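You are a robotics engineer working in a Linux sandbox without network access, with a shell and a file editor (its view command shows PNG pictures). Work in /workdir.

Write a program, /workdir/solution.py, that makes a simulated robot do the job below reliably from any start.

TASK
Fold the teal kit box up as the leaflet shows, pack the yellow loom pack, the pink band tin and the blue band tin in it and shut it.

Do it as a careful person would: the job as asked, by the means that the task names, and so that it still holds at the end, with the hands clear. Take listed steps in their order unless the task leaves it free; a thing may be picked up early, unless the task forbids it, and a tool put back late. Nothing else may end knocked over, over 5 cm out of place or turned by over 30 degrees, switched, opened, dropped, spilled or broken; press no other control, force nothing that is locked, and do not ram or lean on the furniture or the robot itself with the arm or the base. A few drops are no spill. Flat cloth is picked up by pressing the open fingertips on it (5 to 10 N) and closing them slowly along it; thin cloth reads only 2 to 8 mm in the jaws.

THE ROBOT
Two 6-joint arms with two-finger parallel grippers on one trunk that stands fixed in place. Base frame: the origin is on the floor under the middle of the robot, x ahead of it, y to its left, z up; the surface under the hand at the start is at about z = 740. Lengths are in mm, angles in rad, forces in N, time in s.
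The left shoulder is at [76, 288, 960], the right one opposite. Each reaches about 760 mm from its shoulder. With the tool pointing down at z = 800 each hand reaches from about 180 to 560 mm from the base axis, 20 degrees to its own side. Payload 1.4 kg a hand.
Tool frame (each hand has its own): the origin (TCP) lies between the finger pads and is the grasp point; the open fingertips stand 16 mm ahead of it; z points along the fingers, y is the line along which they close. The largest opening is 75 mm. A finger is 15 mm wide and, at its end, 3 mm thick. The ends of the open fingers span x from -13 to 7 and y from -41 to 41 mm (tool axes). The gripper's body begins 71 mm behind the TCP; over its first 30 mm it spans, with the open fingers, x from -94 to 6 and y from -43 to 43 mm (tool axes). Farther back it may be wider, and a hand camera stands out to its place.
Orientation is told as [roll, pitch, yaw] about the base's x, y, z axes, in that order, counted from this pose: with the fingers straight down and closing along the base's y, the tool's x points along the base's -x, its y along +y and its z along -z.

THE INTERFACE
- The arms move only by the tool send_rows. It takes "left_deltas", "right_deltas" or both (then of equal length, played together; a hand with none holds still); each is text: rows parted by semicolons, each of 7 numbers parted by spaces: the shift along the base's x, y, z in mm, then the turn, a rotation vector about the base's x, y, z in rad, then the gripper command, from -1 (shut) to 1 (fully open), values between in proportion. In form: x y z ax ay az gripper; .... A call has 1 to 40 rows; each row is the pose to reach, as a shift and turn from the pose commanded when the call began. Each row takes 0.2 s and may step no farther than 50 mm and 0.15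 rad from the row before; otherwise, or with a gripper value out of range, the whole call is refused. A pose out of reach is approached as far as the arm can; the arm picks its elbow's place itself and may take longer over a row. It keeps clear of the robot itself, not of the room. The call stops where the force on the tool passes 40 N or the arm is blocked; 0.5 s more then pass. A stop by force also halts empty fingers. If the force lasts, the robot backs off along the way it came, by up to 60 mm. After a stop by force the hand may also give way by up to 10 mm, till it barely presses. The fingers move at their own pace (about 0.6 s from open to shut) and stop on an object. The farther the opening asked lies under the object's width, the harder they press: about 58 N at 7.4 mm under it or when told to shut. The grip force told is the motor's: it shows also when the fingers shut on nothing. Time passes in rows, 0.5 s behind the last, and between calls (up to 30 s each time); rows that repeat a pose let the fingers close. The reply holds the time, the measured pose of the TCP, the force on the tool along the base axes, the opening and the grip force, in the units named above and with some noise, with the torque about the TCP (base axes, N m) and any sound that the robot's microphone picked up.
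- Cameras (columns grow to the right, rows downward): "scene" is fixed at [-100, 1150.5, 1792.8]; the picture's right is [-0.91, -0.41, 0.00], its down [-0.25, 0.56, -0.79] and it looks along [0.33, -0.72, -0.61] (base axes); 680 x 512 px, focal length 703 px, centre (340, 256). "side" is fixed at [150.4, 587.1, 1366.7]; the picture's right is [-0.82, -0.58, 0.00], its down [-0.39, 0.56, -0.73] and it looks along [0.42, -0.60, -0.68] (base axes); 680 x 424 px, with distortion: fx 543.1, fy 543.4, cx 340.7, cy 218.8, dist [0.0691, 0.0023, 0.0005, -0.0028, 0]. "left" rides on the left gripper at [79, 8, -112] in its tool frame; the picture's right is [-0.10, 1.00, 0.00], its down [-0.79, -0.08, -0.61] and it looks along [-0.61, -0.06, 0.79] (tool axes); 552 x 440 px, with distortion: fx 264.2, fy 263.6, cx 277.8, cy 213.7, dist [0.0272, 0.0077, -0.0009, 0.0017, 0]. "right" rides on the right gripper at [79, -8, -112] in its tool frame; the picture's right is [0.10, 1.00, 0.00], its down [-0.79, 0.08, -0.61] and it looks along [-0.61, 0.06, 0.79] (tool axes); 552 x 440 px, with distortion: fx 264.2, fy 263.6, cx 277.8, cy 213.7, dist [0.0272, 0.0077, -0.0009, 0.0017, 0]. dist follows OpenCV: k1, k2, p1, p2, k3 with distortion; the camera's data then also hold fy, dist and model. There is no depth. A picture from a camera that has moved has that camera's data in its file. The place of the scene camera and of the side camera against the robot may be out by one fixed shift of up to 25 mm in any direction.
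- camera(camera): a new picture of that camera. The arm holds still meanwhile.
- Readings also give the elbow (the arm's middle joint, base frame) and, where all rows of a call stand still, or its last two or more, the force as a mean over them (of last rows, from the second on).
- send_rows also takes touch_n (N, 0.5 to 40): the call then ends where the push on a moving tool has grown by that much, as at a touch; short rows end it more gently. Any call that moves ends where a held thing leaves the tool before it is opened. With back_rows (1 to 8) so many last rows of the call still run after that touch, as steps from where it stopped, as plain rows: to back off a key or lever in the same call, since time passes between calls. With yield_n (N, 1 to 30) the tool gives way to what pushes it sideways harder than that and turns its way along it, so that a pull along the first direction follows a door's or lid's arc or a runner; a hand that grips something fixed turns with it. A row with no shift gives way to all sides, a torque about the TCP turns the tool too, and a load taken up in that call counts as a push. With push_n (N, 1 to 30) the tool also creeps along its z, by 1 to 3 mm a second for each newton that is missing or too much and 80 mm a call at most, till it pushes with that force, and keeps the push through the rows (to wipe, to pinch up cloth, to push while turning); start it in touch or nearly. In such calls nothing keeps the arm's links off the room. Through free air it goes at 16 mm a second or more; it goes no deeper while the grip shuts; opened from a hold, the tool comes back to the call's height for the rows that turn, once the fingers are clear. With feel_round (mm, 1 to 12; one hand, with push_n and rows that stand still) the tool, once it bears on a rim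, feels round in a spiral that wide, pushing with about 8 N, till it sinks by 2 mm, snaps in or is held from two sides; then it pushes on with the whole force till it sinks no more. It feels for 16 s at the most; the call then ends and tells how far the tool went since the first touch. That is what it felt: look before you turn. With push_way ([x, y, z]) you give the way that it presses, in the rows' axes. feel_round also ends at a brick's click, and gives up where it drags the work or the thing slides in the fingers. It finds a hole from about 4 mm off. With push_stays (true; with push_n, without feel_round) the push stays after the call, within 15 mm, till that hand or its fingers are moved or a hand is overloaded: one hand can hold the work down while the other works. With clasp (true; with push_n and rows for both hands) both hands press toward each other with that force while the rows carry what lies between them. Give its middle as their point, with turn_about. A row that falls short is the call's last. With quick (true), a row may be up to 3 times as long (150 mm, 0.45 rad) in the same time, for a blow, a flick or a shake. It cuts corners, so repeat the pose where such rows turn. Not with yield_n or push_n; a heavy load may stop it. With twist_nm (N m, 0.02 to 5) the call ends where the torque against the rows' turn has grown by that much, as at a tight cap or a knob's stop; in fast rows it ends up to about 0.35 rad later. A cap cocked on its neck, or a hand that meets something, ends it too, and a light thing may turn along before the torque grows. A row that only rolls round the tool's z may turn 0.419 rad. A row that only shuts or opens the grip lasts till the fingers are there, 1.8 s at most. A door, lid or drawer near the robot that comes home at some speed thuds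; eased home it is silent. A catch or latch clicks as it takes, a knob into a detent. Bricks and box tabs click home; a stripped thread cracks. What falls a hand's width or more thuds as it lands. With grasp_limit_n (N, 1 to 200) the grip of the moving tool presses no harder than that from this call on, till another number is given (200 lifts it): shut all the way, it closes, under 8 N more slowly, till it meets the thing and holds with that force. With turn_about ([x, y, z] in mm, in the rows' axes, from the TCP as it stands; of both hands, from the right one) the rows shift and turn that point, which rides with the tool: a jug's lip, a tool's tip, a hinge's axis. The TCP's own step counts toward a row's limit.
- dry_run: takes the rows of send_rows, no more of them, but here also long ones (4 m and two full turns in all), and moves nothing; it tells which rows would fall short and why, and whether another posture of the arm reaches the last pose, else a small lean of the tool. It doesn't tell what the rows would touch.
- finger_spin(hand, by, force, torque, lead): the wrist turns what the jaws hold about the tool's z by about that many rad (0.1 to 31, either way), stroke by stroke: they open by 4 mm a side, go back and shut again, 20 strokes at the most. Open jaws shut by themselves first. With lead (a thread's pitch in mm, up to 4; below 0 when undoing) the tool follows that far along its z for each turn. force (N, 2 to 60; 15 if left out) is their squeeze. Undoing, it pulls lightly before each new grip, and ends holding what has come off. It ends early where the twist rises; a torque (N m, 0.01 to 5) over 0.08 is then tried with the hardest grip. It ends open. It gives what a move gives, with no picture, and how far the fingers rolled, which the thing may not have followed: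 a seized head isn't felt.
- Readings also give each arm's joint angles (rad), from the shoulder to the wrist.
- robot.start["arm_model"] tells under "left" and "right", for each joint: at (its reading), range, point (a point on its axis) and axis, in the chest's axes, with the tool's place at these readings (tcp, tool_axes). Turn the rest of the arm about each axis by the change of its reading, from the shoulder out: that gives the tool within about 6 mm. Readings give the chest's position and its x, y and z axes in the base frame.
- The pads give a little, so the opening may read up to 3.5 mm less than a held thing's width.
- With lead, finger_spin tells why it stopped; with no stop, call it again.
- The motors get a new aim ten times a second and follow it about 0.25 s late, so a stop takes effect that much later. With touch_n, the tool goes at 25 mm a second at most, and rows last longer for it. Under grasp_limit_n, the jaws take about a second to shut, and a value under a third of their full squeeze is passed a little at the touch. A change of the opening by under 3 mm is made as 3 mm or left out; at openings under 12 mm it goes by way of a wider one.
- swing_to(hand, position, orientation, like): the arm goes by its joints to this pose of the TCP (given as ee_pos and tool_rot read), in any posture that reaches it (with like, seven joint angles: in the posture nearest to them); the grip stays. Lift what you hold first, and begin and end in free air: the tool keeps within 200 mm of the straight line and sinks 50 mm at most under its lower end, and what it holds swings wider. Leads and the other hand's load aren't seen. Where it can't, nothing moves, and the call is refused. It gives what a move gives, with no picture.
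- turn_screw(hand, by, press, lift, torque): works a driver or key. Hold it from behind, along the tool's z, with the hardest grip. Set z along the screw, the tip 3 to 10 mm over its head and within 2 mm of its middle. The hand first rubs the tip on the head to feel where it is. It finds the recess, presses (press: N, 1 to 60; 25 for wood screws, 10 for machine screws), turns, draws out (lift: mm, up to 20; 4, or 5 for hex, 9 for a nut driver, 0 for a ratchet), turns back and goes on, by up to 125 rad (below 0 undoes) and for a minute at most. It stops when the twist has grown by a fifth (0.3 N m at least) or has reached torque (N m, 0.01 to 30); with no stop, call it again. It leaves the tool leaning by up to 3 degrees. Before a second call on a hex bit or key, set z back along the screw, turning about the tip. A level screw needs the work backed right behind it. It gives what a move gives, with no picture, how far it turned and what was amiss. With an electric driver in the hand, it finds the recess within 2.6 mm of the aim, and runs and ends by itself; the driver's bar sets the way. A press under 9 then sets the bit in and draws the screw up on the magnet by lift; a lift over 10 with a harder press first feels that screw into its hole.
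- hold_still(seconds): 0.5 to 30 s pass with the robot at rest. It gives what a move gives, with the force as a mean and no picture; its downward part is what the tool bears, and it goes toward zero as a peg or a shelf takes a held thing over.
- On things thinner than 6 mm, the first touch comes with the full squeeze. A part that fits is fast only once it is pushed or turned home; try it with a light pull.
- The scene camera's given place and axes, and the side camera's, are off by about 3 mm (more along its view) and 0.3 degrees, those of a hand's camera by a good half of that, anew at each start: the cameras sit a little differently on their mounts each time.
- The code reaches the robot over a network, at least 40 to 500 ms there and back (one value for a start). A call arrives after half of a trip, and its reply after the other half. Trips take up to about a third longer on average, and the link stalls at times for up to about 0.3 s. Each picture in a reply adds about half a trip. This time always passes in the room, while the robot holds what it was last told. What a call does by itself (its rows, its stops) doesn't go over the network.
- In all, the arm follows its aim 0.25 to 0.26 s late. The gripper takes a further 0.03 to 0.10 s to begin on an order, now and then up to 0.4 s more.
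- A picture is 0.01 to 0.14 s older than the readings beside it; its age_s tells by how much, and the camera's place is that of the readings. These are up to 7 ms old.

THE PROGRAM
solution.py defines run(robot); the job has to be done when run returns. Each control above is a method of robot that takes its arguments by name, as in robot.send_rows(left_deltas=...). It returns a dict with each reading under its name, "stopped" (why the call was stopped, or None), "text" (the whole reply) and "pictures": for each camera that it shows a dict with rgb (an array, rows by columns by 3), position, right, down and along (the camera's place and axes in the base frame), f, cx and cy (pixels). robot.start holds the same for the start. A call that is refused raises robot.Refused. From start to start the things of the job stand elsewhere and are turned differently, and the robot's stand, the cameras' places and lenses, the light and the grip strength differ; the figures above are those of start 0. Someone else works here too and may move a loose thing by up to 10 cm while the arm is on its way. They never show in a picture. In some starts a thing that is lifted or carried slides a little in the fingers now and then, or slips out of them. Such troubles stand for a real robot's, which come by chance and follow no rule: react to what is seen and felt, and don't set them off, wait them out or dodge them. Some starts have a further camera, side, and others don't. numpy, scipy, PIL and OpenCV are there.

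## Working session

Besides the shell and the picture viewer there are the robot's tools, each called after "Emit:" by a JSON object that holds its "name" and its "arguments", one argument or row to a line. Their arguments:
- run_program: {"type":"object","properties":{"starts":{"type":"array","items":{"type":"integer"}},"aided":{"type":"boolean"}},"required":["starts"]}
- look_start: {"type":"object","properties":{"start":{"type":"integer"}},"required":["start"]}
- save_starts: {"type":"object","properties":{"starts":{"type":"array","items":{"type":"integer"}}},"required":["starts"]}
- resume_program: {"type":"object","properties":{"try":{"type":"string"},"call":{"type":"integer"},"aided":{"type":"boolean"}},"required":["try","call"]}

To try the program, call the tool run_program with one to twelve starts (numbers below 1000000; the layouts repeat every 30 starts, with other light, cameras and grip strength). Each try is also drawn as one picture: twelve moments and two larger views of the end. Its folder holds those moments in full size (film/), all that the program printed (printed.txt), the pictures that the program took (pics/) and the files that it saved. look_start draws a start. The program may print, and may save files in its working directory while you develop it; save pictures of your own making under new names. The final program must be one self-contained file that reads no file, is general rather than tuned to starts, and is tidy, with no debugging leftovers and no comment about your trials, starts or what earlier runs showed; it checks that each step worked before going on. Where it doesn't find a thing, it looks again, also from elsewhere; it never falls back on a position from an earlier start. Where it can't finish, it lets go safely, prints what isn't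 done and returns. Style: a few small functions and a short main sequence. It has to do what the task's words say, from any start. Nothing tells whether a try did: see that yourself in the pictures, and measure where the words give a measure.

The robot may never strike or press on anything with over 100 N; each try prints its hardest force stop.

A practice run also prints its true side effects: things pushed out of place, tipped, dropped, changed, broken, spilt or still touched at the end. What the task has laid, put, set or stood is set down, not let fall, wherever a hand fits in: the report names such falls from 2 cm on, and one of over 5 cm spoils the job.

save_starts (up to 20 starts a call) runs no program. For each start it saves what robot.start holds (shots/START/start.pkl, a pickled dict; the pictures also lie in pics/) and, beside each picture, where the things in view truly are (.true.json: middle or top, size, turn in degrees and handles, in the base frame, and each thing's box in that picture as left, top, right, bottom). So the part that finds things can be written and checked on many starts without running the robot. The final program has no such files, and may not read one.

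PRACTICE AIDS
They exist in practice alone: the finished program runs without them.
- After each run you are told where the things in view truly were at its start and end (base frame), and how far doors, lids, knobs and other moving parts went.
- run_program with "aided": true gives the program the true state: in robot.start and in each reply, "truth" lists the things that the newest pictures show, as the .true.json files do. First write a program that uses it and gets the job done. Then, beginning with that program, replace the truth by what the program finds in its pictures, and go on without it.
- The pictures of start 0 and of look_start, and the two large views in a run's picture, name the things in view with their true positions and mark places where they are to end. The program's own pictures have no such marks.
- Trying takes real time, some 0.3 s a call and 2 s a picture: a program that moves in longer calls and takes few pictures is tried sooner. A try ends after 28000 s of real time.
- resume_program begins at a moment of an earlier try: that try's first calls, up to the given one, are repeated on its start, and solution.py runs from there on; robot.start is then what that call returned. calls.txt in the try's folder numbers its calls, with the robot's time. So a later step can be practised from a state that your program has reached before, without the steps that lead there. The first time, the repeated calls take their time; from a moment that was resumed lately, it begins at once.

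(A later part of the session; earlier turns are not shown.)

Emit:
{"name": "run_program", "arguments": {
  "starts": [321,311,305,320,322,323,326,328,329,325,313,314],
  "aided": true
}}

```text
start 321: the program ran to its end; ended at 766 s after 597 calls; force stops 0; side effects: none; picture: runs/146_start321/film.png
truly, at the start (base frame, mm): teal kit box middle [343.0, 282.0, 741.0], turned -101.0 degrees; yellow loom pack middle [436.0, -39.0, 758.0], turned -41.0 degrees; teal kit box inside top [347.0, 281.0, 742.0], turned -101.0 degrees; pink band tin middle [338.0, -153.0, 757.0], turned -41.0 degrees; blue band tin middle [387.0, -96.0, 757.0], turned -41.0 degrees; teal kit box front wall middle [269.0, 296.0, 741.0], turned to 0.0 degrees (shut 90.0, open 0.0); teal kit box right front ear middle [250.0, 193.0, 741.0], turned to -0.0 degrees (shut 90.0, open 0.0); teal kit box right outer wall middle [322.0, 173.0, 741.0], turned to -0.0 degrees (shut 90.0, open 0.0); teal kit box right wall top middle [316.0, 146.0, 741.0], turned to -0.0 degrees (shut 90.0, open 0.0); teal kit box back wall middle [418.0, 267.0, 741.0], turned to -0.0 degrees (shut 90.0, open 0.0); teal kit box left front ear middle [291.0, 399.0, 741.0], turned to -0.0 degrees (shut 90.0, open 0.0); teal kit box right back ear middle [396.0, 164.0, 741.0], turned to 0.0 degrees (shut 90.0, open 0.0); teal kit box left outer wall middle [365.0, 390.0, 741.0], turned to -0.0 degrees (shut 90.0, open 0.0); teal kit box right inner wall middle [311.0, 120.0, 741.0], turned to -0.0 degrees (shut 90.0, open 0.0); teal kit box left wall top middle [370.0, 417.0, 741.0], turned to -0.0 degrees (shut 90.0, open 0.0); teal kit box left back ear middle [437.0, 370.0, 741.0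], turned to 0.0 degrees (shut 90.0, open 0.0)
truly, at the end (base frame, mm): teal kit box middle [400.0, 125.0, 741.0], turned -91.0 degrees; yellow loom pack middle [395.0, 125.0, 752.0], turned -1.0 degrees; teal kit box inside top [404.0, 125.0, 742.0], turned -91.0 degrees; pink band tin middle [398.0, 167.0, 751.0], turned 64.0 degrees; blue band tin middle [401.0, 77.0, 751.0], turned 63.0 degrees; party goods board middle [388.0, -102.0, 744.0], turned -42.0 degrees; teal kit box left wall top middle [402.0, 209.0, 791.0], turned to 94.9 degrees (shut 90.0, open 0.0); teal kit box right wall top middle [397.0, 41.0, 791.0], turned to 85.7 degrees (shut 90.0, open 0.0); teal kit box left front ear middle [372.0, 209.0, 765.0], turned to 89.4 degrees (shut 90.0, open 0.0); teal kit box right front ear middle [368.0, 42.0, 765.0], turned to 89.4 degrees (shut 90.0, open 0.0); teal kit box left outer wall middle [402.0, 211.0, 766.0], turned to 89.5 degrees (shut 90.0, open 0.0); teal kit box right outer wall middle [397.0, 39.0, 766.0], turned to 89.5 degrees (shut 90.0, open 0.0); teal kit box right inner wall middle [398.0, 44.0, 767.0], turned to 93.5 degrees (shut 90.0, open 0.0); teal kit box left inner wall middle [402.0, 206.0, 766.0], turned to 84.2 degrees (shut 90.0, open 0.0); teal kit box left lid wing middle [401.0, 201.0, 771.0], turned to 94.2 degrees (shut 90.0, open 0.0); teal kit box right lid wing middle [397.0, 49.0, 771.0], turned to 93.6 degrees (shut 90.0, open 0.0)
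truly, parts that move: teal kit box front wall turns from 90 (shut) to 0 (open) degrees: 0 at the start, 0 to 92.9 on the way, 89.4 at the end; teal kit box right front ear turns from 90 (shut) to 0 (open) degrees: -0 at the start, -0 to 172 on the way, 89.4 at the end; teal kit box right outer wall turns from 90 (shut) to 0 (open) degrees: -0 at the start, -1.2 to 90.6 on the way, 89.5 at the end; teal kit box right wall top turns from 90 (shut) to 0 (open) degrees: -0 at the start, -0.3 to 88.5 on the way, 85.7 at the end; teal kit box back wall turns from 90 (shut) to 0 (open) degrees: -0 at the start, -0 to 155.7 on the way, 90.9 at the end; teal kit box left front ear turns from 90 (shut) to 0 (open) degrees: -0 at the start, -0 to 172 on the way, 89.4 at the end; teal kit box right back ear turns from 90 (shut) to 0 (open) degrees: 0 at the start, -36.7 to 172 on the way, 89.4 at the end; teal kit box left outer wall turns from 90 (shut) to 0 (open) degrees: -0 at the start, -0.2 to 90.5 on the way, 89.5 at the end
finished

start 311: the program ran to its end; ended at 772 s after 594 calls; force stops 0; side effects: none; picture: runs/146_start311/film.png
truly, at the start (base frame, mm): teal kit box middle [436.0, 145.0, 741.0], turned -78.0 degrees; yellow loom pack middle [426.0, -85.0, 760.0], turned 16.0 degrees; teal kit box inside top [440.0, 145.0, 742.0], turned -78.0 degrees; pink band tin middle [467.0, -229.0, 758.0], turned 16.0 degrees; blue band tin middle [447.0, -157.0, 759.0], turned 16.0 degrees; teal kit box front wall middle [362.0, 128.0, 741.0], turned to 0.0 degrees (shut 90.0, open 0.0); teal kit box left front ear middle [340.0, 232.0, 741.0], turned to -0.0 degrees (shut 90.0, open 0.0); teal kit box left outer wall middle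 [412.0, 253.0, 741.0], turned to -0.0 degrees (shut 90.0, open 0.0); teal kit box left wall top middle [406.0, 280.0, 741.0], turned to -0.0 degrees (shut 90.0, open 0.0); party goods board middle [447.0, -157.0, 745.0], turned 16.0 degrees; teal kit box left inner wall middle [400.0, 306.0, 741.0], turned to -0.0 degrees (shut 90.0, open 0.0); teal kit box right front ear middle [385.0, 26.0, 741.0], turned to -0.0 degrees (shut 90.0, open 0.0); teal kit box back wall middle [510.0, 161.0, 741.0], turned to -0.0 degrees (shut 90.0, open 0.0); teal kit box left back ear middle [486.0, 263.0, 741.0], turned to 0.0 degrees (shut 90.0, open 0.0); teal kit box right outer wall middle [459.0, 36.0, 741.0], turned to 0.0 degrees (shut 90.0, open 0.0); teal kit box right wall top middle [465.0, 9.0, 741.0], turned to -0.1 degrees (shut 90.0, open 0.0)
truly, at the end (base frame, mm): teal kit box middle [399.0, 80.0, 741.0], turned -93.0 degrees; yellow loom pack middle [396.0, 79.0, 752.0], turned -4.0 degrees; teal kit box inside top [403.0, 79.0, 742.0], turned -93.0 degrees; pink band tin middle [398.0, 123.0, 751.0], turned 134.0 degrees; blue band tin middle [395.0, 34.0, 751.0], turned 118.0 degrees; party goods board middle [447.0, -157.0, 744.0], turned 16.0 degrees; teal kit box right wall top middle [394.0, -4.0, 791.0], turned to 89.8 degrees (shut 90.0, open 0.0); teal kit box left wall top middle [404.0, 163.0, 791.0], turned to 95.2 degrees (shut 90.0, open 0.0); teal kit box right front ear middle [365.0, -2.0, 765.0], turned to 89.4 degrees (shut 90.0, open 0.0); teal kit box left front ear middle [375.0, 165.0, 765.0], turned to 89.4 degrees (shut 90.0, open 0.0); teal kit box right outer wall middle [394.0, -6.0, 766.0], turned to 89.5 degrees (shut 90.0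, open 0.0); teal kit box right inner wall middle [394.0, -1.0, 767.0], turned to 89.4 degrees (shut 90.0, open 0.0); teal kit box right lid wing middle [394.0, 3.0, 771.0], turned to 93.1 degrees (shut 90.0, open 0.0); teal kit box left outer wall middle [404.0, 165.0, 766.0], turned to 89.5 degrees (shut 90.0, open 0.0); teal kit box left lid wing middle [403.0, 156.0, 771.0], turned to 92.1 degrees (shut 90.0, open 0.0); teal kit box left inner wall middle [404.0, 160.0, 766.0], turned to 84.0 degrees (shut 90.0, open 0.0)
truly, parts that move: teal kit box front wall turns from 90 (shut) to 0 (open) degrees: 0 at the start, 0 to 93.5 on the way, 89.3 at the end; teal kit box left front ear turns from 90 (shut) to 0 (open) degrees: -0 at the start, -0 to 172 on the way, 89.4 at the end; teal kit box left outer wall turns from 90 (shut) to 0 (open) degrees: -0 at the start, -0 to 90.5 on the way, 89.5 at the end; teal kit box left wall top turns from 90 (shut) to 0 (open) degrees: -0 at the start, -0 to 100.4 on the way, 95.2 at the end; teal kit box left inner wall turns from 90 (shut) to 0 (open) degrees: -0 at the start, -0 to 102.6 on the way, 84 at the end; teal kit box right front ear turns from 90 (shut) to 0 (open) degrees: -0 at the start, -0 to 172 on the way, 89.4 at the end; teal kit box back wall turns from 90 (shut) to 0 (open) degrees: -0 at the start, -0.1 to 158.3 on the way, 91.2 at the end; teal kit box left back ear turns from 90 (shut) to 0 (open) degrees: 0 at the start, -45.2 to 172 on the way, 89.4 at the end
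finished

start 305: the program ran to its end; ended at 731 s after 580 calls; force stops 0; side effects: kit tin pink is still touched; picture: runs/146_start305/film.png
truly, at the start (base frame, mm): teal kit box middle [448.0, 177.0, 741.0], turned -79.0 degrees; yellow loom pack middle [628.0, -120.0, 758.0], turned -20.0 degrees; teal kit box inside top [452.0, 178.0, 742.0], turned -79.0 degrees; pink band tin middle [577.0, -261.0, 757.0], turned -20.0 degrees; blue band tin middle [602.0, -191.0, 757.0], turned -20.0 degrees; teal kit box front wall middle [374.0, 162.0, 741.0], turned to 0.0 degrees (shut 90.0, open 0.0); teal kit box right front ear middle [396.0, 59.0, 741.0], turned to -0.0 degrees (shut 90.0, open 0.0); teal kit box right outer wall middle [470.0, 68.0, 741.0], turned to -0.0 degrees (shut 90.0, open 0.0); teal kit box left front ear middle [354.0, 265.0, 741.0], turned to -0.0 degrees (shut 90.0, open 0.0); teal kit box right wall top middle [475.0, 41.0, 741.0], turned to -0.0 degrees (shut 90.0, open 0.0); teal kit box right inner wall middle [481.0, 15.0, 741.0], turned to -0.0 degrees (shut 90.0, open 0.0); teal kit box left outer wall middle [426.0, 285.0, 741.0], turned to -0.0 degrees (shut 90.0, open 0.0); teal kit box back wall middle [522.0, 192.0, 741.0], turned to -0.0 degrees (shut 90.0, open 0.0); teal kit box right back ear middle [542.0, 88.0, 741.0], turned to 0.0 degrees (shut 90.0, open 0.0); teal kit box left wall top middle [420.0, 312.0, 741.0], turned to -0.0 degrees (shut 90.0, open 0.0); teal kit box left inner wall middle [415.0, 338.0, 741.0], turned to -0.0 degrees (shut 90.0, open 0.0)
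truly, at the end (base frame, mm): teal kit box middle [361.0, 25.0, 741.0], turned -93.0 degrees; yellow loom pack middle [352.0, 25.0, 752.0], turned -3.0 degrees; teal kit box inside top [365.0, 25.0, 742.0], turned -93.0 degrees; pink band tin middle [303.0, -237.0, 913.0], turned 18.0 degrees; blue band tin middle [602.0, -190.0, 757.0], turned -21.0 degrees; teal kit box right wall top middle [357.0, -58.0, 791.0], turned to 91.1 degrees (shut 90.0, open 0.0); teal kit box right lid wing middle [431.0, -55.0, 841.0], turned to 92.8 degrees (shut 90.0, open 0.0); teal kit box left wall top middle [365.0, 109.0, 791.0], turned to 93.5 degrees (shut 90.0, open 0.0); teal kit box right front ear middle [328.0, -57.0, 765.0], turned to 89.4 degrees (shut 90.0, open 0.0); teal kit box right outer wall middle [357.0, -61.0, 766.0], turned to 89.4 degrees (shut 90.0, open 0.0); teal kit box right inner wall middle [357.0, -56.0, 767.0], turned to 88.0 degrees (shut 90.0, open 0.0); teal kit box left front ear middle [335.0, 110.0, 765.0], turned to 89.4 degrees (shut 90.0, open 0.0); teal kit box right back ear middle [386.0, -60.0, 765.0], turned to 89.4 degrees (shut 90.0, open 0.0); teal kit box left lid wing middle [438.0, 101.0, 841.0], turned to 83.3 degrees (shut 90.0, open 0.0); teal kit box left outer wall middle [365.0, 111.0, 766.0], turned to 89.5 degrees (shut 90.0, open 0.0); teal kit box left inner wall middle [364.0, 106.0, 766.0], turned to 85.7 degrees (shut 90.0, open 0.0)
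truly, parts that move: teal kit box front wall turns from 90 (shut) to 0 (open) degrees: 0 at the start, 0 to 93.5 on the way, 89.5 at the end; teal kit box right front ear turns from 90 (shut) to 0 (open) degrees: -0 at the start, -0 to 172 on the way, 89.4 at the end; teal kit box right outer wall turns from 90 (shut) to 0 (open) degrees: -0 at the start, -0 to 90.5 on the way, 89.4 at the end; teal kit box left front ear turns from 90 (shut) to 0 (open) degrees: -0 at the start, -0 to 172 on the way, 89.4 at the end; teal kit box right wall top turns from 90 (shut) to 0 (open) degrees: -0 at the start, -0.4 to 100.3 on the way, 91.1 at the end; teal kit box right inner wall turns from 90 (shut) to 0 (open) degrees: -0 at the start, -0 to 103.1 on the way, 88 at the end; teal kit box left outer wall turns from 90 (shut) to 0 (open) degrees: -0 at the start, -0 to 90.5 on the way, 89.5 at the end; teal kit box back wall turns from 90 (shut) to 0 (open) degrees: -0 at the start, -0 to 159.5 on the way, 89.3 at the end
NOT DONE pack the pink band tin
Trying to pack the pink band tin: something is in the way of the pink band tin
at pack:94 put:145 set_down:127
Trying to pack the pink band tin: something is in the way of the pink band tin
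at pack:94 put:145 set_down:127
Trying to pack the pink band tin: something is in the way of the pink band tin
at pack:94 put:145 set_down:127
Trying to pack the pink band tin: something is in the way of the pink band tin
at pack:94 put:145 set_down:127

start 320: the program ran to its end; ended at 965 s after 616 calls; force stops 0; side effects: none; picture: runs/146_start320/film.png
truly, at the start (base frame, mm): teal kit box middle [298.0, 108.0, 741.0], turned -56.0 degrees; yellow loom pack middle [430.0, -170.0, 758.0], turned -65.0 degrees; teal kit box inside top [301.0, 110.0, 742.0], turned -56.0 degrees; pink band tin middle [294.0, -234.0, 757.0], turned -65.0 degrees; blue band tin middle [362.0, -202.0, 757.0], turned -65.0 degrees; party goods board middle [362.0, -202.0, 744.0], turned -65.0 degrees; teal kit box front wall middle [235.0, 65.0, 741.0], turned to 0.0 degrees (shut 90.0, open 0.0); teal kit box right front ear middle [295.0, -21.0, 741.0], turned to -0.0 degrees (shut 90.0, open 0.0); teal kit box right inner wall middle [390.0, -29.0, 741.0], turned to -0.0 degrees (shut 90.0, open 0.0); teal kit box left front ear middle [177.0, 153.0, 741.0], turned to -0.0 degrees (shut 90.0, open 0.0); teal kit box right outer wall middle [360.0, 16.0, 741.0], turned to -0.0 degrees (shut 90.0, open 0.0); teal kit box right wall top middle [375.0, -7.0, 741.0], turned to -0.0 degrees (shut 90.0, open 0.0); teal kit box left outer wall middle [236.0, 200.0, 741.0], turned to -0.0 degrees (shut 90.0, open 0.0); teal kit box back wall middle [361.0, 150.0, 741.0], turned to -0.0 degrees (shut 90.0, open 0.0); teal kit box left wall top middle [220.0, 222.0, 741.0], turned to -0.0 degrees (shut 90.0, open 0.0); teal kit box right back ear middle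 [418.0, 62.0, 741.0], turned to 0.0 degrees (shut 90.0, open 0.0)
truly, at the end (base frame, mm): teal kit box middle [398.0, 65.0, 741.0], turned -93.0 degrees; yellow loom pack middle [391.0, 65.0, 752.0], turned -1.0 degrees; teal kit box inside top [402.0, 65.0, 742.0], turned -93.0 degrees; pink band tin middle [395.0, 110.0, 751.0], turned 85.0 degrees; blue band tin middle [397.0, 17.0, 751.0], turned 54.0 degrees; party goods board middle [362.0, -202.0, 744.0], turned -65.0 degrees; teal kit box right wall top middle [394.0, -19.0, 791.0], turned to 91.4 degrees (shut 90.0, open 0.0); teal kit box left wall top middle [401.0, 148.0, 791.0], turned to 92.9 degrees (shut 90.0, open 0.0); teal kit box left front ear middle [372.0, 150.0, 765.0], turned to 89.4 degrees (shut 90.0, open 0.0); teal kit box right front ear middle [365.0, -18.0, 765.0], turned to 89.4 degrees (shut 90.0, open 0.0); teal kit box right outer wall middle [394.0, -21.0, 766.0], turned to 89.5 degrees (shut 90.0, open 0.0); teal kit box left outer wall middle [401.0, 151.0, 766.0], turned to 89.5 degrees (shut 90.0, open 0.0); teal kit box right inner wall middle [394.0, -16.0, 767.0], turned to 87.8 degrees (shut 90.0, open 0.0); teal kit box right lid wing middle [393.0, -11.0, 771.0], turned to 96.0 degrees (shut 90.0, open 0.0); teal kit box left inner wall middle [401.0, 146.0, 766.0], turned to 86.2 degrees (shut 90.0, open 0.0); teal kit box left lid wing middle [400.0, 140.0, 771.0], turned to 95.5 degrees (shut 90.0, open 0.0)
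truly, parts that move: teal kit box front wall turns from 90 (shut) to 0 (open) degrees: 0 at the start, 0 to 90.6 on the way, 89.2 at the end; teal kit box right front ear turns from 90 (shut) to 0 (open) degrees: -0 at the start, -0 to 172 on the way, 89.4 at the end; teal kit box right inner wall turns from 90 (shut) to 0 (open) degrees: -0 at the start, -0 to 105.1 on the way, 87.8 at the end; teal kit box left front ear turns from 90 (shut) to 0 (open) degrees: -0 at the start, -0 to 172 on the way, 89.4 at the end; teal kit box right outer wall turns from 90 (shut) to 0 (open) degrees: -0 at the start, -0 to 90.5 on the way, 89.5 at the end; teal kit box right wall top turns from 90 (shut) to 0 (open) degrees: -0 at the start, -0.3 to 100.5 on the way, 91.4 at the end; teal kit box left outer wall turns from 90 (shut) to 0 (open) degrees: -0 at the start, -0 to 90.5 on the way, 89.5 at the end; teal kit box back wall turns from 90 (shut) to 0 (open) degrees: -0 at the start, -0 to 159.5 on the way, 91.3 at the end
finished

start 322: the program ran to its end; ended at 870 s after 659 calls; force stops 1, the hardest at 40 N; side effects: none; picture: runs/146_start322/film.png
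truly, at the start (base frame, mm): teal kit box middle [286.0, 155.0, 741.0], turned -79.0 degrees; yellow loom pack middle [386.0, -324.0, 758.0], turned 162.0 degrees; teal kit box inside top [290.0, 155.0, 742.0], turned -79.0 degrees; pink band tin middle [432.0, -181.0, 757.0], turned 162.0 degrees; blue band tin middle [409.0, -253.0, 757.0], turned 162.0 degrees; teal kit box right outer wall middle [308.0, 46.0, 741.0], turned to -0.0 degrees (shut 90.0, open 0.0); teal kit box right back ear middle [380.0, 66.0, 741.0], turned to 0.0 degrees (shut 90.0, open 0.0); teal kit box right wall top middle [313.0, 19.0, 741.0], turned to -0.0 degrees (shut 90.0, open 0.0); teal kit box right inner wall middle [318.0, -7.0, 741.0], turned to -0.0 degrees (shut 90.0, open 0.0); teal kit box right front ear middle [234.0, 37.0, 741.0], turned to -0.0 degrees (shut 90.0, open 0.0); teal kit box back wall middle [361.0, 169.0, 741.0], turned to -0.0 degrees (shut 90.0, open 0.0); teal kit box right lid wing middle [455.0, 90.0, 741.0], turned to 0.0 degrees (shut 90.0, open 0.0); teal kit box front wall middle [212.0, 140.0, 741.0], turned to 0.0 degrees (shut 90.0, open 0.0); teal kit box lid middle [434.0, 184.0, 741.0], turned to -0.0 degrees (shut 90.0, open 0.0); teal kit box left back ear middle [339.0, 272.0, 741.0], turned to 0.0 degrees (shut 90.0, open 0.0); teal kit box left outer wall middle [265.0, 264.0, 741.0], turned to -0.0 degrees (shut 90.0, open 0.0)
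truly, at the end (base frame, mm): teal kit box middle [400.0, 63.0, 741.0], turned -93.0 degrees; yellow loom pack middle [391.0, 62.0, 752.0], turned 179.0 degrees; teal kit box inside top [404.0, 63.0, 742.0], turned -93.0 degrees; pink band tin middle [397.0, 103.0, 751.0], turned -80.0 degrees; blue band tin middle [396.0, 12.0, 751.0], turned -80.0 degrees; party goods board middle [409.0, -253.0, 744.0], turned 162.0 degrees; teal kit box right wall top middle [396.0, -21.0, 791.0], turned to 91.4 degrees (shut 90.0, open 0.0); teal kit box left wall top middle [403.0, 147.0, 791.0], turned to 92.6 degrees (shut 90.0, open 0.0); teal kit box left front ear middle [374.0, 148.0, 765.0], turned to 89.4 degrees (shut 90.0, open 0.0); teal kit box right front ear middle [367.0, -19.0, 765.0], turned to 89.4 degrees (shut 90.0, open 0.0); teal kit box left outer wall middle [403.0, 149.0, 766.0], turned to 89.5 degrees (shut 90.0, open 0.0); teal kit box right outer wall middle [396.0, -23.0, 766.0], turned to 89.5 degrees (shut 90.0, open 0.0); teal kit box left inner wall middle [403.0, 144.0, 766.0], turned to 86.5 degrees (shut 90.0, open 0.0); teal kit box right inner wall middle [396.0, -18.0, 767.0], turned to 87.7 degrees (shut 90.0, open 0.0); teal kit box left lid wing middle [402.0, 139.0, 771.0], turned to 94.1 degrees (shut 90.0, open 0.0); teal kit box right lid wing middle [396.0, -13.0, 771.0], turned to 94.2 degrees (shut 90.0, open 0.0)
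truly, parts that move: teal kit box right outer wall turns from 90 (shut) to 0 (open) degrees: -0 at the start, -0 to 90.5 on the way, 89.5 at the end; teal kit box right back ear turns from 90 (shut) to 0 (open) degrees: 0 at the start, -45.6 to 170.5 on the way, 89.4 at the end; teal kit box right wall top turns from 90 (shut) to 0 (open) degrees: -0 at the start, -0.4 to 100.2 on the way, 91.4 at the end; teal kit box right inner wall turns from 90 (shut) to 0 (open) degrees: -0 at the start, -0 to 105.1 on the way, 87.7 at the end; teal kit box right front ear turns from 90 (shut) to 0 (open) degrees: -0 at the start, -0 to 172 on the way, 89.4 at the end; teal kit box back wall turns from 90 (shut) to 0 (open) degrees: -0 at the start, -0 to 158 on the way, 91 at the end; teal kit box right lid wing turns from 90 (shut) to 0 (open) degrees: 0 at the start, -0.4 to 172 on the way, 94.2 at the end; teal kit box front wall turns from 90 (shut) to 0 (open) degrees: 0 at the start, 0 to 93.4 on the way, 89.4 at the end
finished
Trying to fold and lock the right side: stopped in row 3 (right hand): the force on the tool passed its limit at 40 N (the readings are from after the
at make_side:54 raise_front_wall:129 clamp:89

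start 323: the program ran to its end; ended at 749 s after 596 calls; force stops 0; side effects: none; picture: runs/146_start323/film.png
truly, at the start (base frame, mm): teal kit box middle [385.0, 123.0, 741.0], turned -110.0 degrees; yellow loom pack middle [550.0, -191.0, 758.0], turned -77.0 degrees; teal kit box inside top [388.0, 121.0, 742.0], turned -110.0 degrees; pink band tin middle [403.0, -225.0, 757.0], turned -77.0 degrees; blue band tin middle [477.0, -208.0, 757.0], turned -77.0 degrees; teal kit box right front ear middle [279.0, 48.0, 741.0], turned to -0.0 degrees (shut 90.0, open 0.0); teal kit box front wall middle [313.0, 148.0, 741.0], turned to 0.0 degrees (shut 90.0, open 0.0); teal kit box right outer wall middle [348.0, 18.0, 741.0], turned to -0.0 degrees (shut 90.0, open 0.0); teal kit box right wall top middle [338.0, -8.0, 741.0], turned to -0.0 degrees (shut 90.0, open 0.0); teal kit box right inner wall middle [329.0, -33.0, 741.0], turned to -0.0 degrees (shut 90.0, open 0.0); party goods board middle [477.0, -208.0, 744.0], turned -77.0 degrees; teal kit box right back ear middle [419.0, -1.0, 741.0], turned to 0.0 degrees (shut 90.0, open 0.0); teal kit box back wall middle [456.0, 97.0, 741.0], turned to -0.0 degrees (shut 90.0, open 0.0); teal kit box left front ear middle [350.0, 247.0, 741.0], turned to -0.0 degrees (shut 90.0, open 0.0); teal kit box left outer wall middle [422.0, 227.0, 741.0], turned to -0.0 degrees (shut 90.0, open 0.0); teal kit box left wall top middle [431.0, 253.0, 741.0], turned to -0.0 degrees (shut 90.0, open 0.0)
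truly, at the end (base frame, mm): teal kit box middle [404.0, 55.0, 741.0], turned -92.0 degrees; yellow loom pack middle [392.0, 55.0, 752.0], turned 0.0 degrees; teal kit box inside top [408.0, 55.0, 742.0], turned -92.0 degrees; pink band tin middle [401.0, 96.0, 751.0], turned 43.0 degrees; blue band tin middle [403.0, 3.0, 751.0], turned 42.0 degrees; teal kit box left wall top middle [407.0, 139.0, 791.0], turned to 96.1 degrees (shut 90.0, open 0.0); teal kit box right wall top middle [400.0, -28.0, 791.0], turned to 94.5 degrees (shut 90.0, open 0.0); party goods board middle [477.0, -208.0, 744.0], turned -77.0 degrees; teal kit box left front ear middle [378.0, 140.0, 765.0], turned to 89.4 degrees (shut 90.0, open 0.0); teal kit box right front ear middle [371.0, -27.0, 765.0], turned to 89.4 degrees (shut 90.0, open 0.0); teal kit box left outer wall middle [407.0, 141.0, 766.0], turned to 89.5 degrees (shut 90.0, open 0.0); teal kit box right outer wall middle [400.0, -31.0, 766.0], turned to 89.5 degrees (shut 90.0, open 0.0); teal kit box left lid wing middle [406.0, 133.0, 771.0], turned to 90.4 degrees (shut 90.0, open 0.0); teal kit box left inner wall middle [407.0, 136.0, 766.0], turned to 83.1 degrees (shut 90.0, open 0.0); teal kit box right inner wall middle [400.0, -26.0, 766.0], turned to 84.7 degrees (shut 90.0, open 0.0); teal kit box right lid wing middle [400.0, -21.0, 771.0], turned to 93.8 degrees (shut 90.0, open 0.0)
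truly, parts that move: teal kit box right front ear turns from 90 (shut) to 0 (open) degrees: -0 at the start, -0 to 172 on the way, 89.4 at the end; teal kit box front wall turns from 90 (shut) to 0 (open) degrees: 0 at the start, 0 to 90.5 on the way, 89.4 at the end; teal kit box right outer wall turns from 90 (shut) to 0 (open) degrees: -0 at the start, -0 to 90.5 on the way, 89.5 at the end; teal kit box right wall top turns from 90 (shut) to 0 (open) degrees: -0 at the start, -0.4 to 100.3 on the way, 94.5 at the end; teal kit box right inner wall turns from 90 (shut) to 0 (open) degrees: -0 at the start, -0 to 101.1 on the way, 84.7 at the end; teal kit box right back ear turns from 90 (shut) to 0 (open) degrees: 0 at the start, -55.1 to 172 on the way, 89.5 at the end; teal kit box back wall turns from 90 (shut) to 0 (open) degrees: -0 at the start, -0 to 160.7 on the way, 91.1 at the end; teal kit box left front ear turns from 90 (shut) to 0 (open) degrees: -0 at the start, -0 to 172 on the way, 89.4 at the end
finished

start 326: the program ran to its end; ended at 786 s after 622 calls; force stops 0; side effects: none; picture: runs/146_start326/film.png
truly, at the start (base frame, mm): teal kit box middle [309.0, 174.0, 741.0], turned -113.0 degrees; yellow loom pack middle [350.0, -91.0, 758.0], turned 12.0 degrees; teal kit box inside top [313.0, 173.0, 742.0], turned -113.0 degrees; pink band tin middle [383.0, -238.0, 757.0], turned 12.0 degrees; blue band tin middle [366.0, -165.0, 757.0], turned 12.0 degrees; party goods board middle [366.0, -165.0, 744.0], turned 12.0 degrees; teal kit box right outer wall middle [265.0, 72.0, 741.0], turned to -0.0 degrees (shut 90.0, open 0.0); teal kit box back wall middle [379.0, 144.0, 741.0], turned to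 -0.0 degrees (shut 90.0, open 0.0); teal kit box right back ear middle [336.0, 48.0, 741.0], turned to 0.0 degrees (shut 90.0, open 0.0); teal kit box right wall top middle [255.0, 47.0, 741.0], turned to -0.0 degrees (shut 90.0, open 0.0); teal kit box front wall middle [240.0, 204.0, 741.0], turned to 0.0 degrees (shut 90.0, open 0.0); teal kit box right front ear middle [199.0, 107.0, 741.0], turned to -0.0 degrees (shut 90.0, open 0.0); teal kit box right inner wall middle [244.0, 23.0, 741.0], turned to -0.0 degrees (shut 90.0, open 0.0); teal kit box lid middle [448.0, 115.0, 741.0], turned to -0.0 degrees (shut 90.0, open 0.0); teal kit box right lid wing middle [412.0, 26.0, 741.0], turned to 0.0 degrees (shut 90.0, open 0.0); teal kit box left outer wall middle [353.0, 276.0, 741.0], turned to -0.0 degrees (shut 90.0, open 0.0)
truly, at the end (base frame, mm): teal kit box middle [398.0, 71.0, 741.0], turned -94.0 degrees; yellow loom pack middle [396.0, 71.0, 752.0], turned -3.0 degrees; teal kit box inside top [402.0, 71.0, 742.0], turned -94.0 degrees; pink band tin middle [396.0, 116.0, 751.0], turned 130.0 degrees; blue band tin middle [393.0, 24.0, 751.0], turned 114.0 degrees; party goods board middle [367.0, -165.0, 744.0], turned 12.0 degrees; teal kit box right wall top middle [393.0, -12.0, 791.0], turned to 90.2 degrees (shut 90.0, open 0.0); teal kit box left wall top middle [404.0, 155.0, 791.0], turned to 95.0 degrees (shut 90.0, open 0.0); teal kit box left front ear middle [375.0, 157.0, 765.0], turned to 89.4 degrees (shut 90.0, open 0.0); teal kit box right outer wall middle [393.0, -15.0, 766.0], turned to 89.5 degrees (shut 90.0, open 0.0); teal kit box left outer wall middle [404.0, 157.0, 766.0], turned to 89.5 degrees (shut 90.0, open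 0.0); teal kit box right inner wall middle [393.0, -9.0, 767.0], turned to 88.9 degrees (shut 90.0, open 0.0); teal kit box right lid wing middle [392.0, -5.0, 771.0], turned to 93.2 degrees (shut 90.0, open 0.0); teal kit box left inner wall middle [404.0, 152.0, 766.0], turned to 84.2 degrees (shut 90.0, open 0.0); teal kit box left lid wing middle [403.0, 147.0, 771.0], turned to 94.8 degrees (shut 90.0, open 0.0); teal kit box right back ear middle [421.0, -14.0, 764.0], turned to 89.4 degrees (shut 90.0, open 0.0)
truly, parts that move: teal kit box right outer wall turns from 90 (shut) to 0 (open) degrees: -0 at the start, -0.6 to 90.5 on the way, 89.5 at the end; teal kit box back wall turns from 90 (shut) to 0 (open) degrees: -0 at the start, -0 to 158 on the way, 91.2 at the end; teal kit box right back ear turns from 90 (shut) to 0 (open) degrees: 0 at the start, -44.2 to 167.6 on the way, 89.4 at the end; teal kit box right wall top turns from 90 (shut) to 0 (open) degrees: -0 at the start, -0.4 to 100.3 on the way, 90.2 at the end; teal kit box front wall turns from 90 (shut) to 0 (open) degrees: 0 at the start, 0 to 92.4 on the way, 89.2 at the end; teal kit box right front ear turns from 90 (shut) to 0 (open) degrees: -0 at the start, -0 to 172 on the way, 89.4 at the end; teal kit box right inner wall turns from 90 (shut) to 0 (open) degrees: -0 at the start, -0 to 103.4 on the way, 88.9 at the end; teal kit box lid turns from 90 (shut) to 0 (open) degrees: -0 at the start, -82.3 to 91.1 on the way, 91.1 at the end
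finished

start 328: the program ran to its end; ended at 948 s after 605 calls; force stops 0; side effects: none; picture: runs/146_start328/film.png
truly, at the start (base frame, mm): teal kit box middle [345.0, 31.0, 741.0], turned -56.0 degrees; yellow loom pack middle [364.0, -278.0, 758.0], turned 105.0 degrees; teal kit box inside top [349.0, 34.0, 742.0], turned -56.0 degrees; pink band tin middle [509.0, -238.0, 757.0], turned 105.0 degrees; blue band tin middle [436.0, -258.0, 757.0], turned 105.0 degrees; teal kit box front wall middle [282.0, -11.0, 741.0], turned to 0.0 degrees (shut 90.0, open 0.0); teal kit box left front ear middle [225.0, 77.0, 741.0], turned to -0.0 degrees (shut 90.0, open 0.0); teal kit box left outer wall middle [283.0, 123.0, 741.0], turned to -0.0 degrees (shut 90.0, open 0.0); party goods board middle [436.0, -258.0, 744.0], turned 105.0 degrees; teal kit box left wall top middle [268.0, 146.0, 741.0], turned to -0.0 degrees (shut 90.0, open 0.0); teal kit box left inner wall middle [253.0, 168.0, 741.0], turned to -0.0 degrees (shut 90.0, open 0.0); teal kit box back wall middle [408.0, 74.0, 741.0], turned to -0.0 degrees (shut 90.0, open 0.0); teal kit box left back ear middle [348.0, 160.0, 741.0], turned to 0.0 degrees (shut 90.0, open 0.0); teal kit box right front ear middle [342.0, -98.0, 741.0], turned to -0.0 degrees (shut 90.0, open 0.0); teal kit box right outer wall middle [407.0, -61.0, 741.0], turned to -0.0 degrees (shut 90.0, open 0.0); teal kit box right wall top middle [422.0, -84.0, 741.0], turned to -0.0 degrees (shut 90.0, open 0.0)
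truly, at the end (base frame, mm): teal kit box middle [393.0, 56.0, 741.0], turned -93.0 degrees; yellow loom pack middle [389.0, 58.0, 752.0], turned 179.0 degrees; teal kit box inside top [397.0, 56.0, 742.0], turned -93.0 degrees; pink band tin middle [395.0, 99.0, 751.0], turned -136.0 degrees; blue band tin middle [392.0, 9.0, 751.0], turned -136.0 degrees; party goods board middle [436.0, -258.0, 744.0], turned 105.0 degrees; teal kit box right wall top middle [389.0, -27.0, 791.0], turned to 92.7 degrees (shut 90.0, open 0.0); teal kit box left wall top middle [397.0, 140.0, 791.0], turned to 95.3 degrees (shut 90.0, open 0.0); teal kit box right front ear middle [360.0, -26.0, 765.0], turned to 89.4 degrees (shut 90.0, open 0.0); teal kit box left front ear middle [368.0, 141.0, 765.0], turned to 89.4 degrees (shut 90.0, open 0.0); teal kit box right outer wall middle [389.0, -30.0, 766.0], turned to 89.5 degrees (shut 90.0, open 0.0); teal kit box right inner wall middle [389.0, -24.0, 766.0], turned to 86.4 degrees (shut 90.0, open 0.0); teal kit box left outer wall middle [398.0, 142.0, 766.0], turned to 89.5 degrees (shut 90.0, open 0.0); teal kit box right lid wing middle [389.0, -19.0, 771.0], turned to 95.1 degrees (shut 90.0, open 0.0); teal kit box left inner wall middle [397.0, 137.0, 766.0], turned to 83.9 degrees (shut 90.0, open 0.0); teal kit box left lid wing middle [396.0, 132.0, 771.0], turned to 95.9 degrees (shut 90.0, open 0.0)
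truly, parts that move: teal kit box front wall turns from 90 (shut) to 0 (open) degrees: 0 at the start, 0 to 93.5 on the way, 89.4 at the end; teal kit box left front ear turns from 90 (shut) to 0 (open) degrees: -0 at the start, -0 to 172 on the way, 89.4 at the end; teal kit box left outer wall turns from 90 (shut) to 0 (open) degrees: -0 at the start, -0.1 to 90.5 on the way, 89.5 at the end; teal kit box left wall top turns from 90 (shut) to 0 (open) degrees: -0 at the start, -0.2 to 102.7 on the way, 95.3 at the end; teal kit box left inner wall turns from 90 (shut) to 0 (open) degrees: -0 at the start, -0 to 100.2 on the way, 83.9 at the end; teal kit box back wall turns from 90 (shut) to 0 (open) degrees: -0 at the start, -0 to 156.5 on the way, 90.9 at the end; teal kit box left back ear turns from 90 (shut) to 0 (open) degrees: 0 at the start, -40.3 to 166.2 on the way, 89.4 at the end; teal kit box right front ear turns from 90 (shut) to 0 (open) degrees: -0 at the start, -0 to 172 on the way, 89.4 at the end
finished

start 329: the program ran to its end; ended at 768 s after 597 calls; force stops 0; side effects: none; picture: runs/146_start329/film.png
truly, at the start (base frame, mm): teal kit box middle [345.0, 20.0, 741.0], turned -99.0 degrees; yellow loom pack middle [407.0, -291.0, 758.0], turned -46.0 degrees; teal kit box inside top [349.0, 19.0, 742.0], turned -99.0 degrees; pink band tin middle [300.0, -395.0, 757.0], turned -46.0 degrees; blue band tin middle [353.0, -343.0, 757.0], turned -46.0 degrees; party goods board middle [353.0, -343.0, 744.0], turned -46.0 degrees; teal kit box right front ear middle [255.0, -72.0, 741.0], turned to -0.0 degrees (shut 90.0, open 0.0); teal kit box front wall middle [270.0, 32.0, 741.0], turned to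 0.0 degrees (shut 90.0, open 0.0); teal kit box right outer wall middle [327.0, -90.0, 741.0], turned to -0.0 degrees (shut 90.0, open 0.0); teal kit box right wall top middle [323.0, -117.0, 741.0], turned to -0.0 degrees (shut 90.0, open 0.0); teal kit box right inner wall middle [319.0, -143.0, 741.0], turned to -0.0 degrees (shut 90.0, open 0.0); teal kit box right back ear middle [402.0, -96.0, 741.0], turned to 0.0 degrees (shut 90.0, open 0.0); teal kit box back wall middle [420.0, 8.0, 741.0], turned to -0.0 degrees (shut 90.0, open 0.0); teal kit box left front ear middle [288.0, 136.0, 741.0], turned to -0.0 degrees (shut 90.0, open 0.0); teal kit box left outer wall middle [362.0, 130.0, 741.0], turned to -0.0 degrees (shut 90.0, open 0.0); teal kit box left wall top middle [366.0, 157.0, 741.0], turned to -0.0 degrees (shut 90.0, open 0.0)
truly, at the end (base frame, mm): teal kit box middle [398.0, 58.0, 741.0], turned -93.0 degrees; yellow loom pack middle [390.0, 59.0, 752.0], turned -1.0 degrees; teal kit box inside top [402.0, 58.0, 742.0], turned -93.0 degrees; pink band tin middle [395.0, 102.0, 751.0], turned 117.0 degrees; blue band tin middle [394.0, 14.0, 751.0], turned 83.0 degrees; party goods board middle [353.0, -343.0, 744.0], turned -46.0 degrees; teal kit box right wall top middle [393.0, -25.0, 791.0], turned to 93.5 degrees (shut 90.0, open 0.0); teal kit box left wall top middle [403.0, 142.0, 791.0], turned to 95.1 degrees (shut 90.0, open 0.0); teal kit box left front ear middle [373.0, 143.0, 765.0], turned to 89.4 degrees (shut 90.0, open 0.0); teal kit box right front ear middle [364.0, -24.0, 765.0], turned to 89.4 degrees (shut 90.0, open 0.0); teal kit box right outer wall middle [393.0, -28.0, 766.0], turned to 89.5 degrees (shut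 90.0, open 0.0); teal kit box left outer wall middle [403.0, 144.0, 766.0], turned to 89.5 degrees (shut 90.0, open 0.0); teal kit box right inner wall middle [393.0, -23.0, 766.0], turned to 85.7 degrees (shut 90.0, open 0.0); teal kit box right lid wing middle [393.0, -19.0, 771.0], turned to 91.3 degrees (shut 90.0, open 0.0); teal kit box left inner wall middle [403.0, 139.0, 766.0], turned to 84.0 degrees (shut 90.0, open 0.0); teal kit box left lid wing middle [401.0, 135.0, 771.0], turned to 93.1 degrees (shut 90.0, open 0.0)
truly, parts that move: teal kit box right front ear turns from 90 (shut) to 0 (open) degrees: -0 at the start, -0 to 172 on the way, 89.4 at the end; teal kit box front wall turns from 90 (shut) to 0 (open) degrees: 0 at the start, 0 to 93.5 on the way, 89.3 at the end; teal kit box right outer wall turns from 90 (shut) to 0 (open) degrees: -0 at the start, -0 to 90.5 on the way, 89.5 at the end; teal kit box right wall top turns from 90 (shut) to 0 (open) degrees: -0 at the start, -0.4 to 100.5 on the way, 93.5 at the end; teal kit box right inner wall turns from 90 (shut) to 0 (open) degrees: -0 at the start, -0 to 104.8 on the way, 85.7 at the end; teal kit box right back ear turns from 90 (shut) to 0 (open) degrees: 0 at the start, -46 to 171.2 on the way, 89.5 at the end; teal kit box back wall turns from 90 (shut) to 0 (open) degrees: -0 at the start, -0 to 158.2 on the way, 91.2 at the end; teal kit box left front ear turns from 90 (shut) to 0 (open) degrees: -0 at the start, -0 to 172 on the way, 89.4 at the end
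finished

start 325: the program ran to its end; ended at 744 s after 532 calls; force stops 0; side effects: none; picture: runs/146_start325/film.png
truly, at the start (base frame, mm): teal kit box middle [395.0, 171.0, 741.0], turned -123.0 degrees; yellow loom pack middle [384.0, -311.0, 758.0], turned 134.0 degrees; teal kit box inside top [399.0, 168.0, 742.0], turned -123.0 degrees; pink band tin middle [492.0, -206.0, 757.0], turned 134.0 degrees; blue band tin middle [438.0, -258.0, 757.0], turned 134.0 degrees; teal kit box right outer wall middle [335.0, 78.0, 741.0], turned to -0.0 degrees (shut 90.0, open 0.0); teal kit box right wall top middle [320.0, 55.0, 741.0], turned to -0.0 degrees (shut 90.0, open 0.0); teal kit box right front ear middle [276.0, 123.0, 741.0], turned to -0.0 degrees (shut 90.0, open 0.0); teal kit box right inner wall middle [305.0, 32.0, 741.0], turned to -0.0 degrees (shut 90.0, open 0.0); teal kit box right back ear middle [400.0, 42.0, 741.0], turned to 0.0 degrees (shut 90.0, open 0.0); teal kit box front wall middle [332.0, 212.0, 741.0], turned to 0.0 degrees (shut 90.0, open 0.0); teal kit box back wall middle [459.0, 129.0, 741.0], turned to -0.0 degrees (shut 90.0, open 0.0); teal kit box right lid wing middle [471.0, 7.0, 741.0], turned to 0.0 degrees (shut 90.0, open 0.0); teal kit box lid middle [522.0, 88.0, 741.0], turned to -0.0 degrees (shut 90.0, open 0.0); teal kit box left front ear middle [391.0, 299.0, 741.0], turned to -0.0 degrees (shut 90.0, open 0.0); teal kit box left outer wall middle [456.0, 264.0, 741.0], turned to -0.0 degrees (shut 90.0, open 0.0)
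truly, at the end (base frame, mm): teal kit box middle [386.0, 88.0, 741.0], turned -90.0 degrees; yellow loom pack middle [384.0, -311.0, 758.0], turned 134.0 degrees; teal kit box inside top [390.0, 88.0, 742.0], turned -90.0 degrees; pink band tin middle [492.0, -206.0, 757.0], turned 134.0 degrees; blue band tin middle [438.0, -258.0, 757.0], turned 134.0 degrees; teal kit box left inner wall middle [386.0, 253.0, 742.0], turned to -0.0 degrees (shut 90.0, open 0.0); teal kit box left lid wing middle [426.0, 169.0, 844.0], turned to 79.9 degrees (shut 90.0, open 0.0); teal kit box left wall top middle [386.0, 226.0, 741.0], turned to 0.6 degrees (shut 90.0, open 0.0); teal kit box right lid wing middle [445.0, -7.0, 842.0], turned to 0.5 degrees (shut 90.0, open 0.0); party goods board middle [438.0, -258.0, 744.0], turned 134.0 degrees; teal kit box right wall top middle [387.0, 4.0, 791.0], turned to 94.1 degrees (shut 90.0, open 0.0); teal kit box left front ear middle [357.0, 172.0, 765.0], turned to 89.4 degrees (shut 90.0, open 0.0); teal kit box left outer wall middle [386.0, 199.0, 741.0], turned to 0.5 degrees (shut 90.0, open 0.0); teal kit box right outer wall middle [387.0, 2.0, 766.0], turned to 89.5 degrees (shut 90.0, open 0.0); teal kit box right inner wall middle [387.0, 7.0, 766.0], turned to 85.0 degrees (shut 90.0, open 0.0); teal kit box left back ear middle [416.0, 172.0, 765.0], turned to 89.7 degrees (shut 90.0, open 0.0)
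truly, parts that move: teal kit box right outer wall turns from 90 (shut) to 0 (open) degrees: -0 at the start, -0 to 90.5 on the way, 89.5 at the end; teal kit box right wall top turns from 90 (shut) to 0 (open) degrees: -0 at the start, -0.4 to 100.5 on the way, 94.1 at the end; teal kit box right front ear turns from 90 (shut) to 0 (open) degrees: -0 at the start, -0 to 172 on the way, 89.4 at the end; teal kit box right inner wall turns from 90 (shut) to 0 (open) degrees: -0 at the start, -0 to 101.2 on the way, 85 at the end; teal kit box right back ear turns from 90 (shut) to 0 (open) degrees: 0 at the start, -74.1 to 172 on the way, 89.4 at the end; teal kit box front wall turns from 90 (shut) to 0 (open) degrees: 0 at the start, 0 to 94.3 on the way, 89.6 at the end; teal kit box back wall turns from 90 (shut) to 0 (open) degrees: -0 at the start, -0 to 165.5 on the way, 88.1 at the end; teal kit box right lid wing turns from 90 (shut) to 0 (open) degrees: 0 at the start, -1.4 to 1 on the way, 0.5 at the end
NOT DONE fold and lock the left side
Trying to fold and lock the left side: a side wall did not roll over
at make_side:65 pinch_side:97
Trying to fold and lock the left side: a side wall did not roll over
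at make_side:65 pinch_side:97
Trying to fold and lock the left side: a side wall did not roll over
at make_side:65 pinch_side:97
Trying to fold and lock the left side: a side wall did not roll over
at make_side:65 pinch_side:97

start 313: the program ran to its end; ended at 999 s after 588 calls; force stops 0; side effects: none; picture: runs/146_start313/film.png
truly, at the start (base frame, mm): teal kit box middle [280.0, 148.0, 741.0], turned -106.0 degrees; yellow loom pack middle [472.0, -222.0, 758.0], turned -112.0 degrees; teal kit box inside top [284.0, 146.0, 742.0], turned -106.0 degrees; pink band tin middle [333.0, -166.0, 757.0], turned -112.0 degrees; blue band tin middle [402.0, -194.0, 757.0], turned -112.0 degrees; party goods board middle [402.0, -194.0, 744.0], turned -112.0 degrees; teal kit box back wall middle [353.0, 127.0, 741.0], turned to -0.0 degrees (shut 90.0, open 0.0); teal kit box front wall middle [208.0, 168.0, 741.0], turned to 0.0 degrees (shut 90.0, open 0.0); teal kit box left back ear middle [381.0, 229.0, 741.0], turned to 0.0 degrees (shut 90.0, open 0.0); teal kit box left outer wall middle [311.0, 254.0, 741.0], turned to -0.0 degrees (shut 90.0, open 0.0); teal kit box right back ear middle [323.0, 26.0, 741.0], turned to 0.0 degrees (shut 90.0, open 0.0); teal kit box lid middle [425.0, 106.0, 741.0], turned to -0.0 degrees (shut 90.0, open 0.0); teal kit box right outer wall middle [250.0, 41.0, 741.0], turned to -0.0 degrees (shut 90.0, open 0.0); teal kit box left wall top middle [318.0, 281.0, 741.0], turned to -0.0 degrees (shut 90.0, open 0.0); teal kit box right wall top middle [242.0, 14.0, 741.0], turned to -0.0 degrees (shut 90.0, open 0.0); teal kit box left front ear middle [238.0, 269.0, 741.0], turned to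 -0.0 degrees (shut 90.0, open 0.0)
truly, at the end (base frame, mm): teal kit box middle [413.0, 57.0, 741.0], turned -94.0 degrees; yellow loom pack middle [406.0, 57.0, 752.0], turned 178.0 degrees; teal kit box inside top [417.0, 57.0, 742.0], turned -94.0 degrees; pink band tin middle [412.0, 105.0, 751.0], turned 22.0 degrees; blue band tin middle [409.0, 10.0, 751.0], turned 6.0 degrees; party goods board middle [402.0, -194.0, 744.0], turned -112.0 degrees; teal kit box right wall top middle [408.0, -27.0, 791.0], turned to 91.4 degrees (shut 90.0, open 0.0); teal kit box left wall top middle [419.0, 140.0, 791.0], turned to 95.4 degrees (shut 90.0, open 0.0); teal kit box right front ear middle [378.0, -25.0, 765.0], turned to 89.4 degrees (shut 90.0, open 0.0); teal kit box left front ear middle [389.0, 142.0, 765.0], turned to 89.4 degrees (shut 90.0, open 0.0); teal kit box right outer wall middle [407.0, -29.0, 766.0], turned to 89.5 degrees (shut 90.0, open 0.0); teal kit box right inner wall middle [408.0, -24.0, 767.0], turned to 87.8 degrees (shut 90.0, open 0.0); teal kit box left outer wall middle [419.0, 143.0, 766.0], turned to 89.5 degrees (shut 90.0, open 0.0); teal kit box right lid wing middle [407.0, -19.0, 771.0], turned to 95.2 degrees (shut 90.0, open 0.0); teal kit box left inner wall middle [418.0, 138.0, 766.0], turned to 83.8 degrees (shut 90.0, open 0.0); teal kit box left lid wing middle [417.0, 133.0, 771.0], turned to 95.3 degrees (shut 90.0, open 0.0)
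truly, parts that move: teal kit box back wall turns from 90 (shut) to 0 (open) degrees: -0 at the start, -0 to 154.9 on the way, 91 at the end; teal kit box front wall turns from 90 (shut) to 0 (open) degrees: 0 at the start, 0 to 93.6 on the way, 89.4 at the end; teal kit box left back ear turns from 90 (shut) to 0 (open) degrees: 0 at the start, -31.9 to 165.7 on the way, 89.4 at the end; teal kit box left outer wall turns from 90 (shut) to 0 (open) degrees: -0 at the start, -0 to 90.5 on the way, 89.5 at the end; teal kit box right back ear turns from 90 (shut) to 0 (open) degrees: 0 at the start, -32 to 169.3 on the way, 89.4 at the end; teal kit box lid turns from 90 (shut) to 0 (open) degrees: -0 at the start, -83.8 to 91.4 on the way, 91.4 at the end; teal kit box right outer wall turns from 90 (shut) to 0 (open) degrees: -0 at the start, -0 to 90.5 on the way, 89.5 at the end; teal kit box left wall top turns from 90 (shut) to 0 (open) degrees: -0 at the start, -0 to 100.6 on the way, 95.4 at the end
finished

start 314: the program ran to its end; ended at 728 s after 596 calls; force stops 0; side effects: none; picture: runs/146_start314/film.png
truly, at the start (base frame, mm): teal kit box middle [350.0, 238.0, 741.0], turned -121.0 degrees; yellow loom pack middle [446.0, -214.0, 758.0], turned -146.0 degrees; teal kit box inside top [354.0, 236.0, 742.0], turned -121.0 degrees; pink band tin middle [362.0, -90.0, 757.0], turned -146.0 degrees; blue band tin middle [404.0, -152.0, 757.0], turned -146.0 degrees; party goods board middle [404.0, -152.0, 744.0], turned -146.0 degrees; teal kit box right inner wall middle [266.0, 96.0, 741.0], turned to -0.0 degrees (shut 90.0, open 0.0); teal kit box right wall top middle [280.0, 119.0, 741.0], turned to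 -0.0 degrees (shut 90.0, open 0.0); teal kit box right outer wall middle [294.0, 142.0, 741.0], turned to -0.0 degrees (shut 90.0, open 0.0); teal kit box right front ear middle [233.0, 185.0, 741.0], turned to -0.0 degrees (shut 90.0, open 0.0); teal kit box right back ear middle [361.0, 109.0, 741.0], turned to 0.0 degrees (shut 90.0, open 0.0); teal kit box right lid wing middle [433.0, 78.0, 741.0], turned to 0.0 degrees (shut 90.0, open 0.0); teal kit box front wall middle [285.0, 276.0, 741.0], turned to 0.0 degrees (shut 90.0, open 0.0); teal kit box back wall middle [416.0, 199.0, 741.0], turned to -0.0 degrees (shut 90.0, open 0.0); teal kit box lid middle [480.0, 161.0, 741.0], turned to -0.0 degrees (shut 90.0, open 0.0); teal kit box tuck flap middle [542.0, 124.0, 741.0], turned to -0.0 degrees (shut 90.0, open 0.0)
truly, at the end (base frame, mm): teal kit box middle [396.0, 74.0, 741.0], turned -94.0 degrees; yellow loom pack middle [392.0, 75.0, 752.0], turned 178.0 degrees; teal kit box inside top [400.0, 74.0, 742.0], turned -94.0 degrees; pink band tin middle [397.0, 123.0, 751.0], turned -43.0 degrees; blue band tin middle [394.0, 28.0, 751.0], turned -45.0 degrees; party goods board middle [404.0, -152.0, 744.0], turned -146.0 degrees; teal kit box right wall top middle [390.0, -10.0, 791.0], turned to 94.6 degrees (shut 90.0, open 0.0); teal kit box left wall top middle [402.0, 158.0, 791.0], turned to 93.6 degrees (shut 90.0, open 0.0); teal kit box left front ear middle [372.0, 159.0, 765.0], turned to 89.4 degrees (shut 90.0, open 0.0); teal kit box right outer wall middle [390.0, -12.0, 766.0], turned to 89.5 degrees (shut 90.0, open 0.0); teal kit box right inner wall middle [391.0, -7.0, 766.0], turned to 84.6 degrees (shut 90.0, open 0.0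); teal kit box right lid wing middle [390.0, -2.0, 771.0], turned to 92.9 degrees (shut 90.0, open 0.0); teal kit box left outer wall middle [402.0, 160.0, 766.0], turned to 89.5 degrees (shut 90.0, open 0.0); teal kit box left inner wall middle [401.0, 155.0, 766.0], turned to 85.5 degrees (shut 90.0, open 0.0); teal kit box left lid wing middle [400.0, 150.0, 771.0], turned to 93.4 degrees (shut 90.0, open 0.0); teal kit box right back ear middle [419.0, -11.0, 764.0], turned to 89.5 degrees (shut 90.0, open 0.0)
truly, parts that move: teal kit box right inner wall turns from 90 (shut) to 0 (open) degrees: -0 at the start, -0 to 100.7 on the way, 84.6 at the end; teal kit box right wall top turns from 90 (shut) to 0 (open) degrees: -0 at the start, -0.4 to 102.8 on the way, 94.6 at the end; teal kit box right outer wall turns from 90 (shut) to 0 (open) degrees: -0 at the start, -1.2 to 90.5 on the way, 89.5 at the end; teal kit box right front ear turns from 90 (shut) to 0 (open) degrees: -0 at the start, -0 to 172 on the way, 89.4 at the end; teal kit box right back ear turns from 90 (shut) to 0 (open) degrees: 0 at the start, -42.7 to 170.6 on the way, 89.5 at the end; teal kit box right lid wing turns from 90 (shut) to 0 (open) degrees: 0 at the start, 0 to 172 on the way, 92.9 at the end; teal kit box front wall turns from 90 (shut) to 0 (open) degrees: 0 at the start, 0 to 93.5 on the way, 89.3 at the end; teal kit box back wall turns from 90 (shut) to 0 (open) degrees: -0 at the start, -0 to 157.6 on the way, 91.2 at the end
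finished
```

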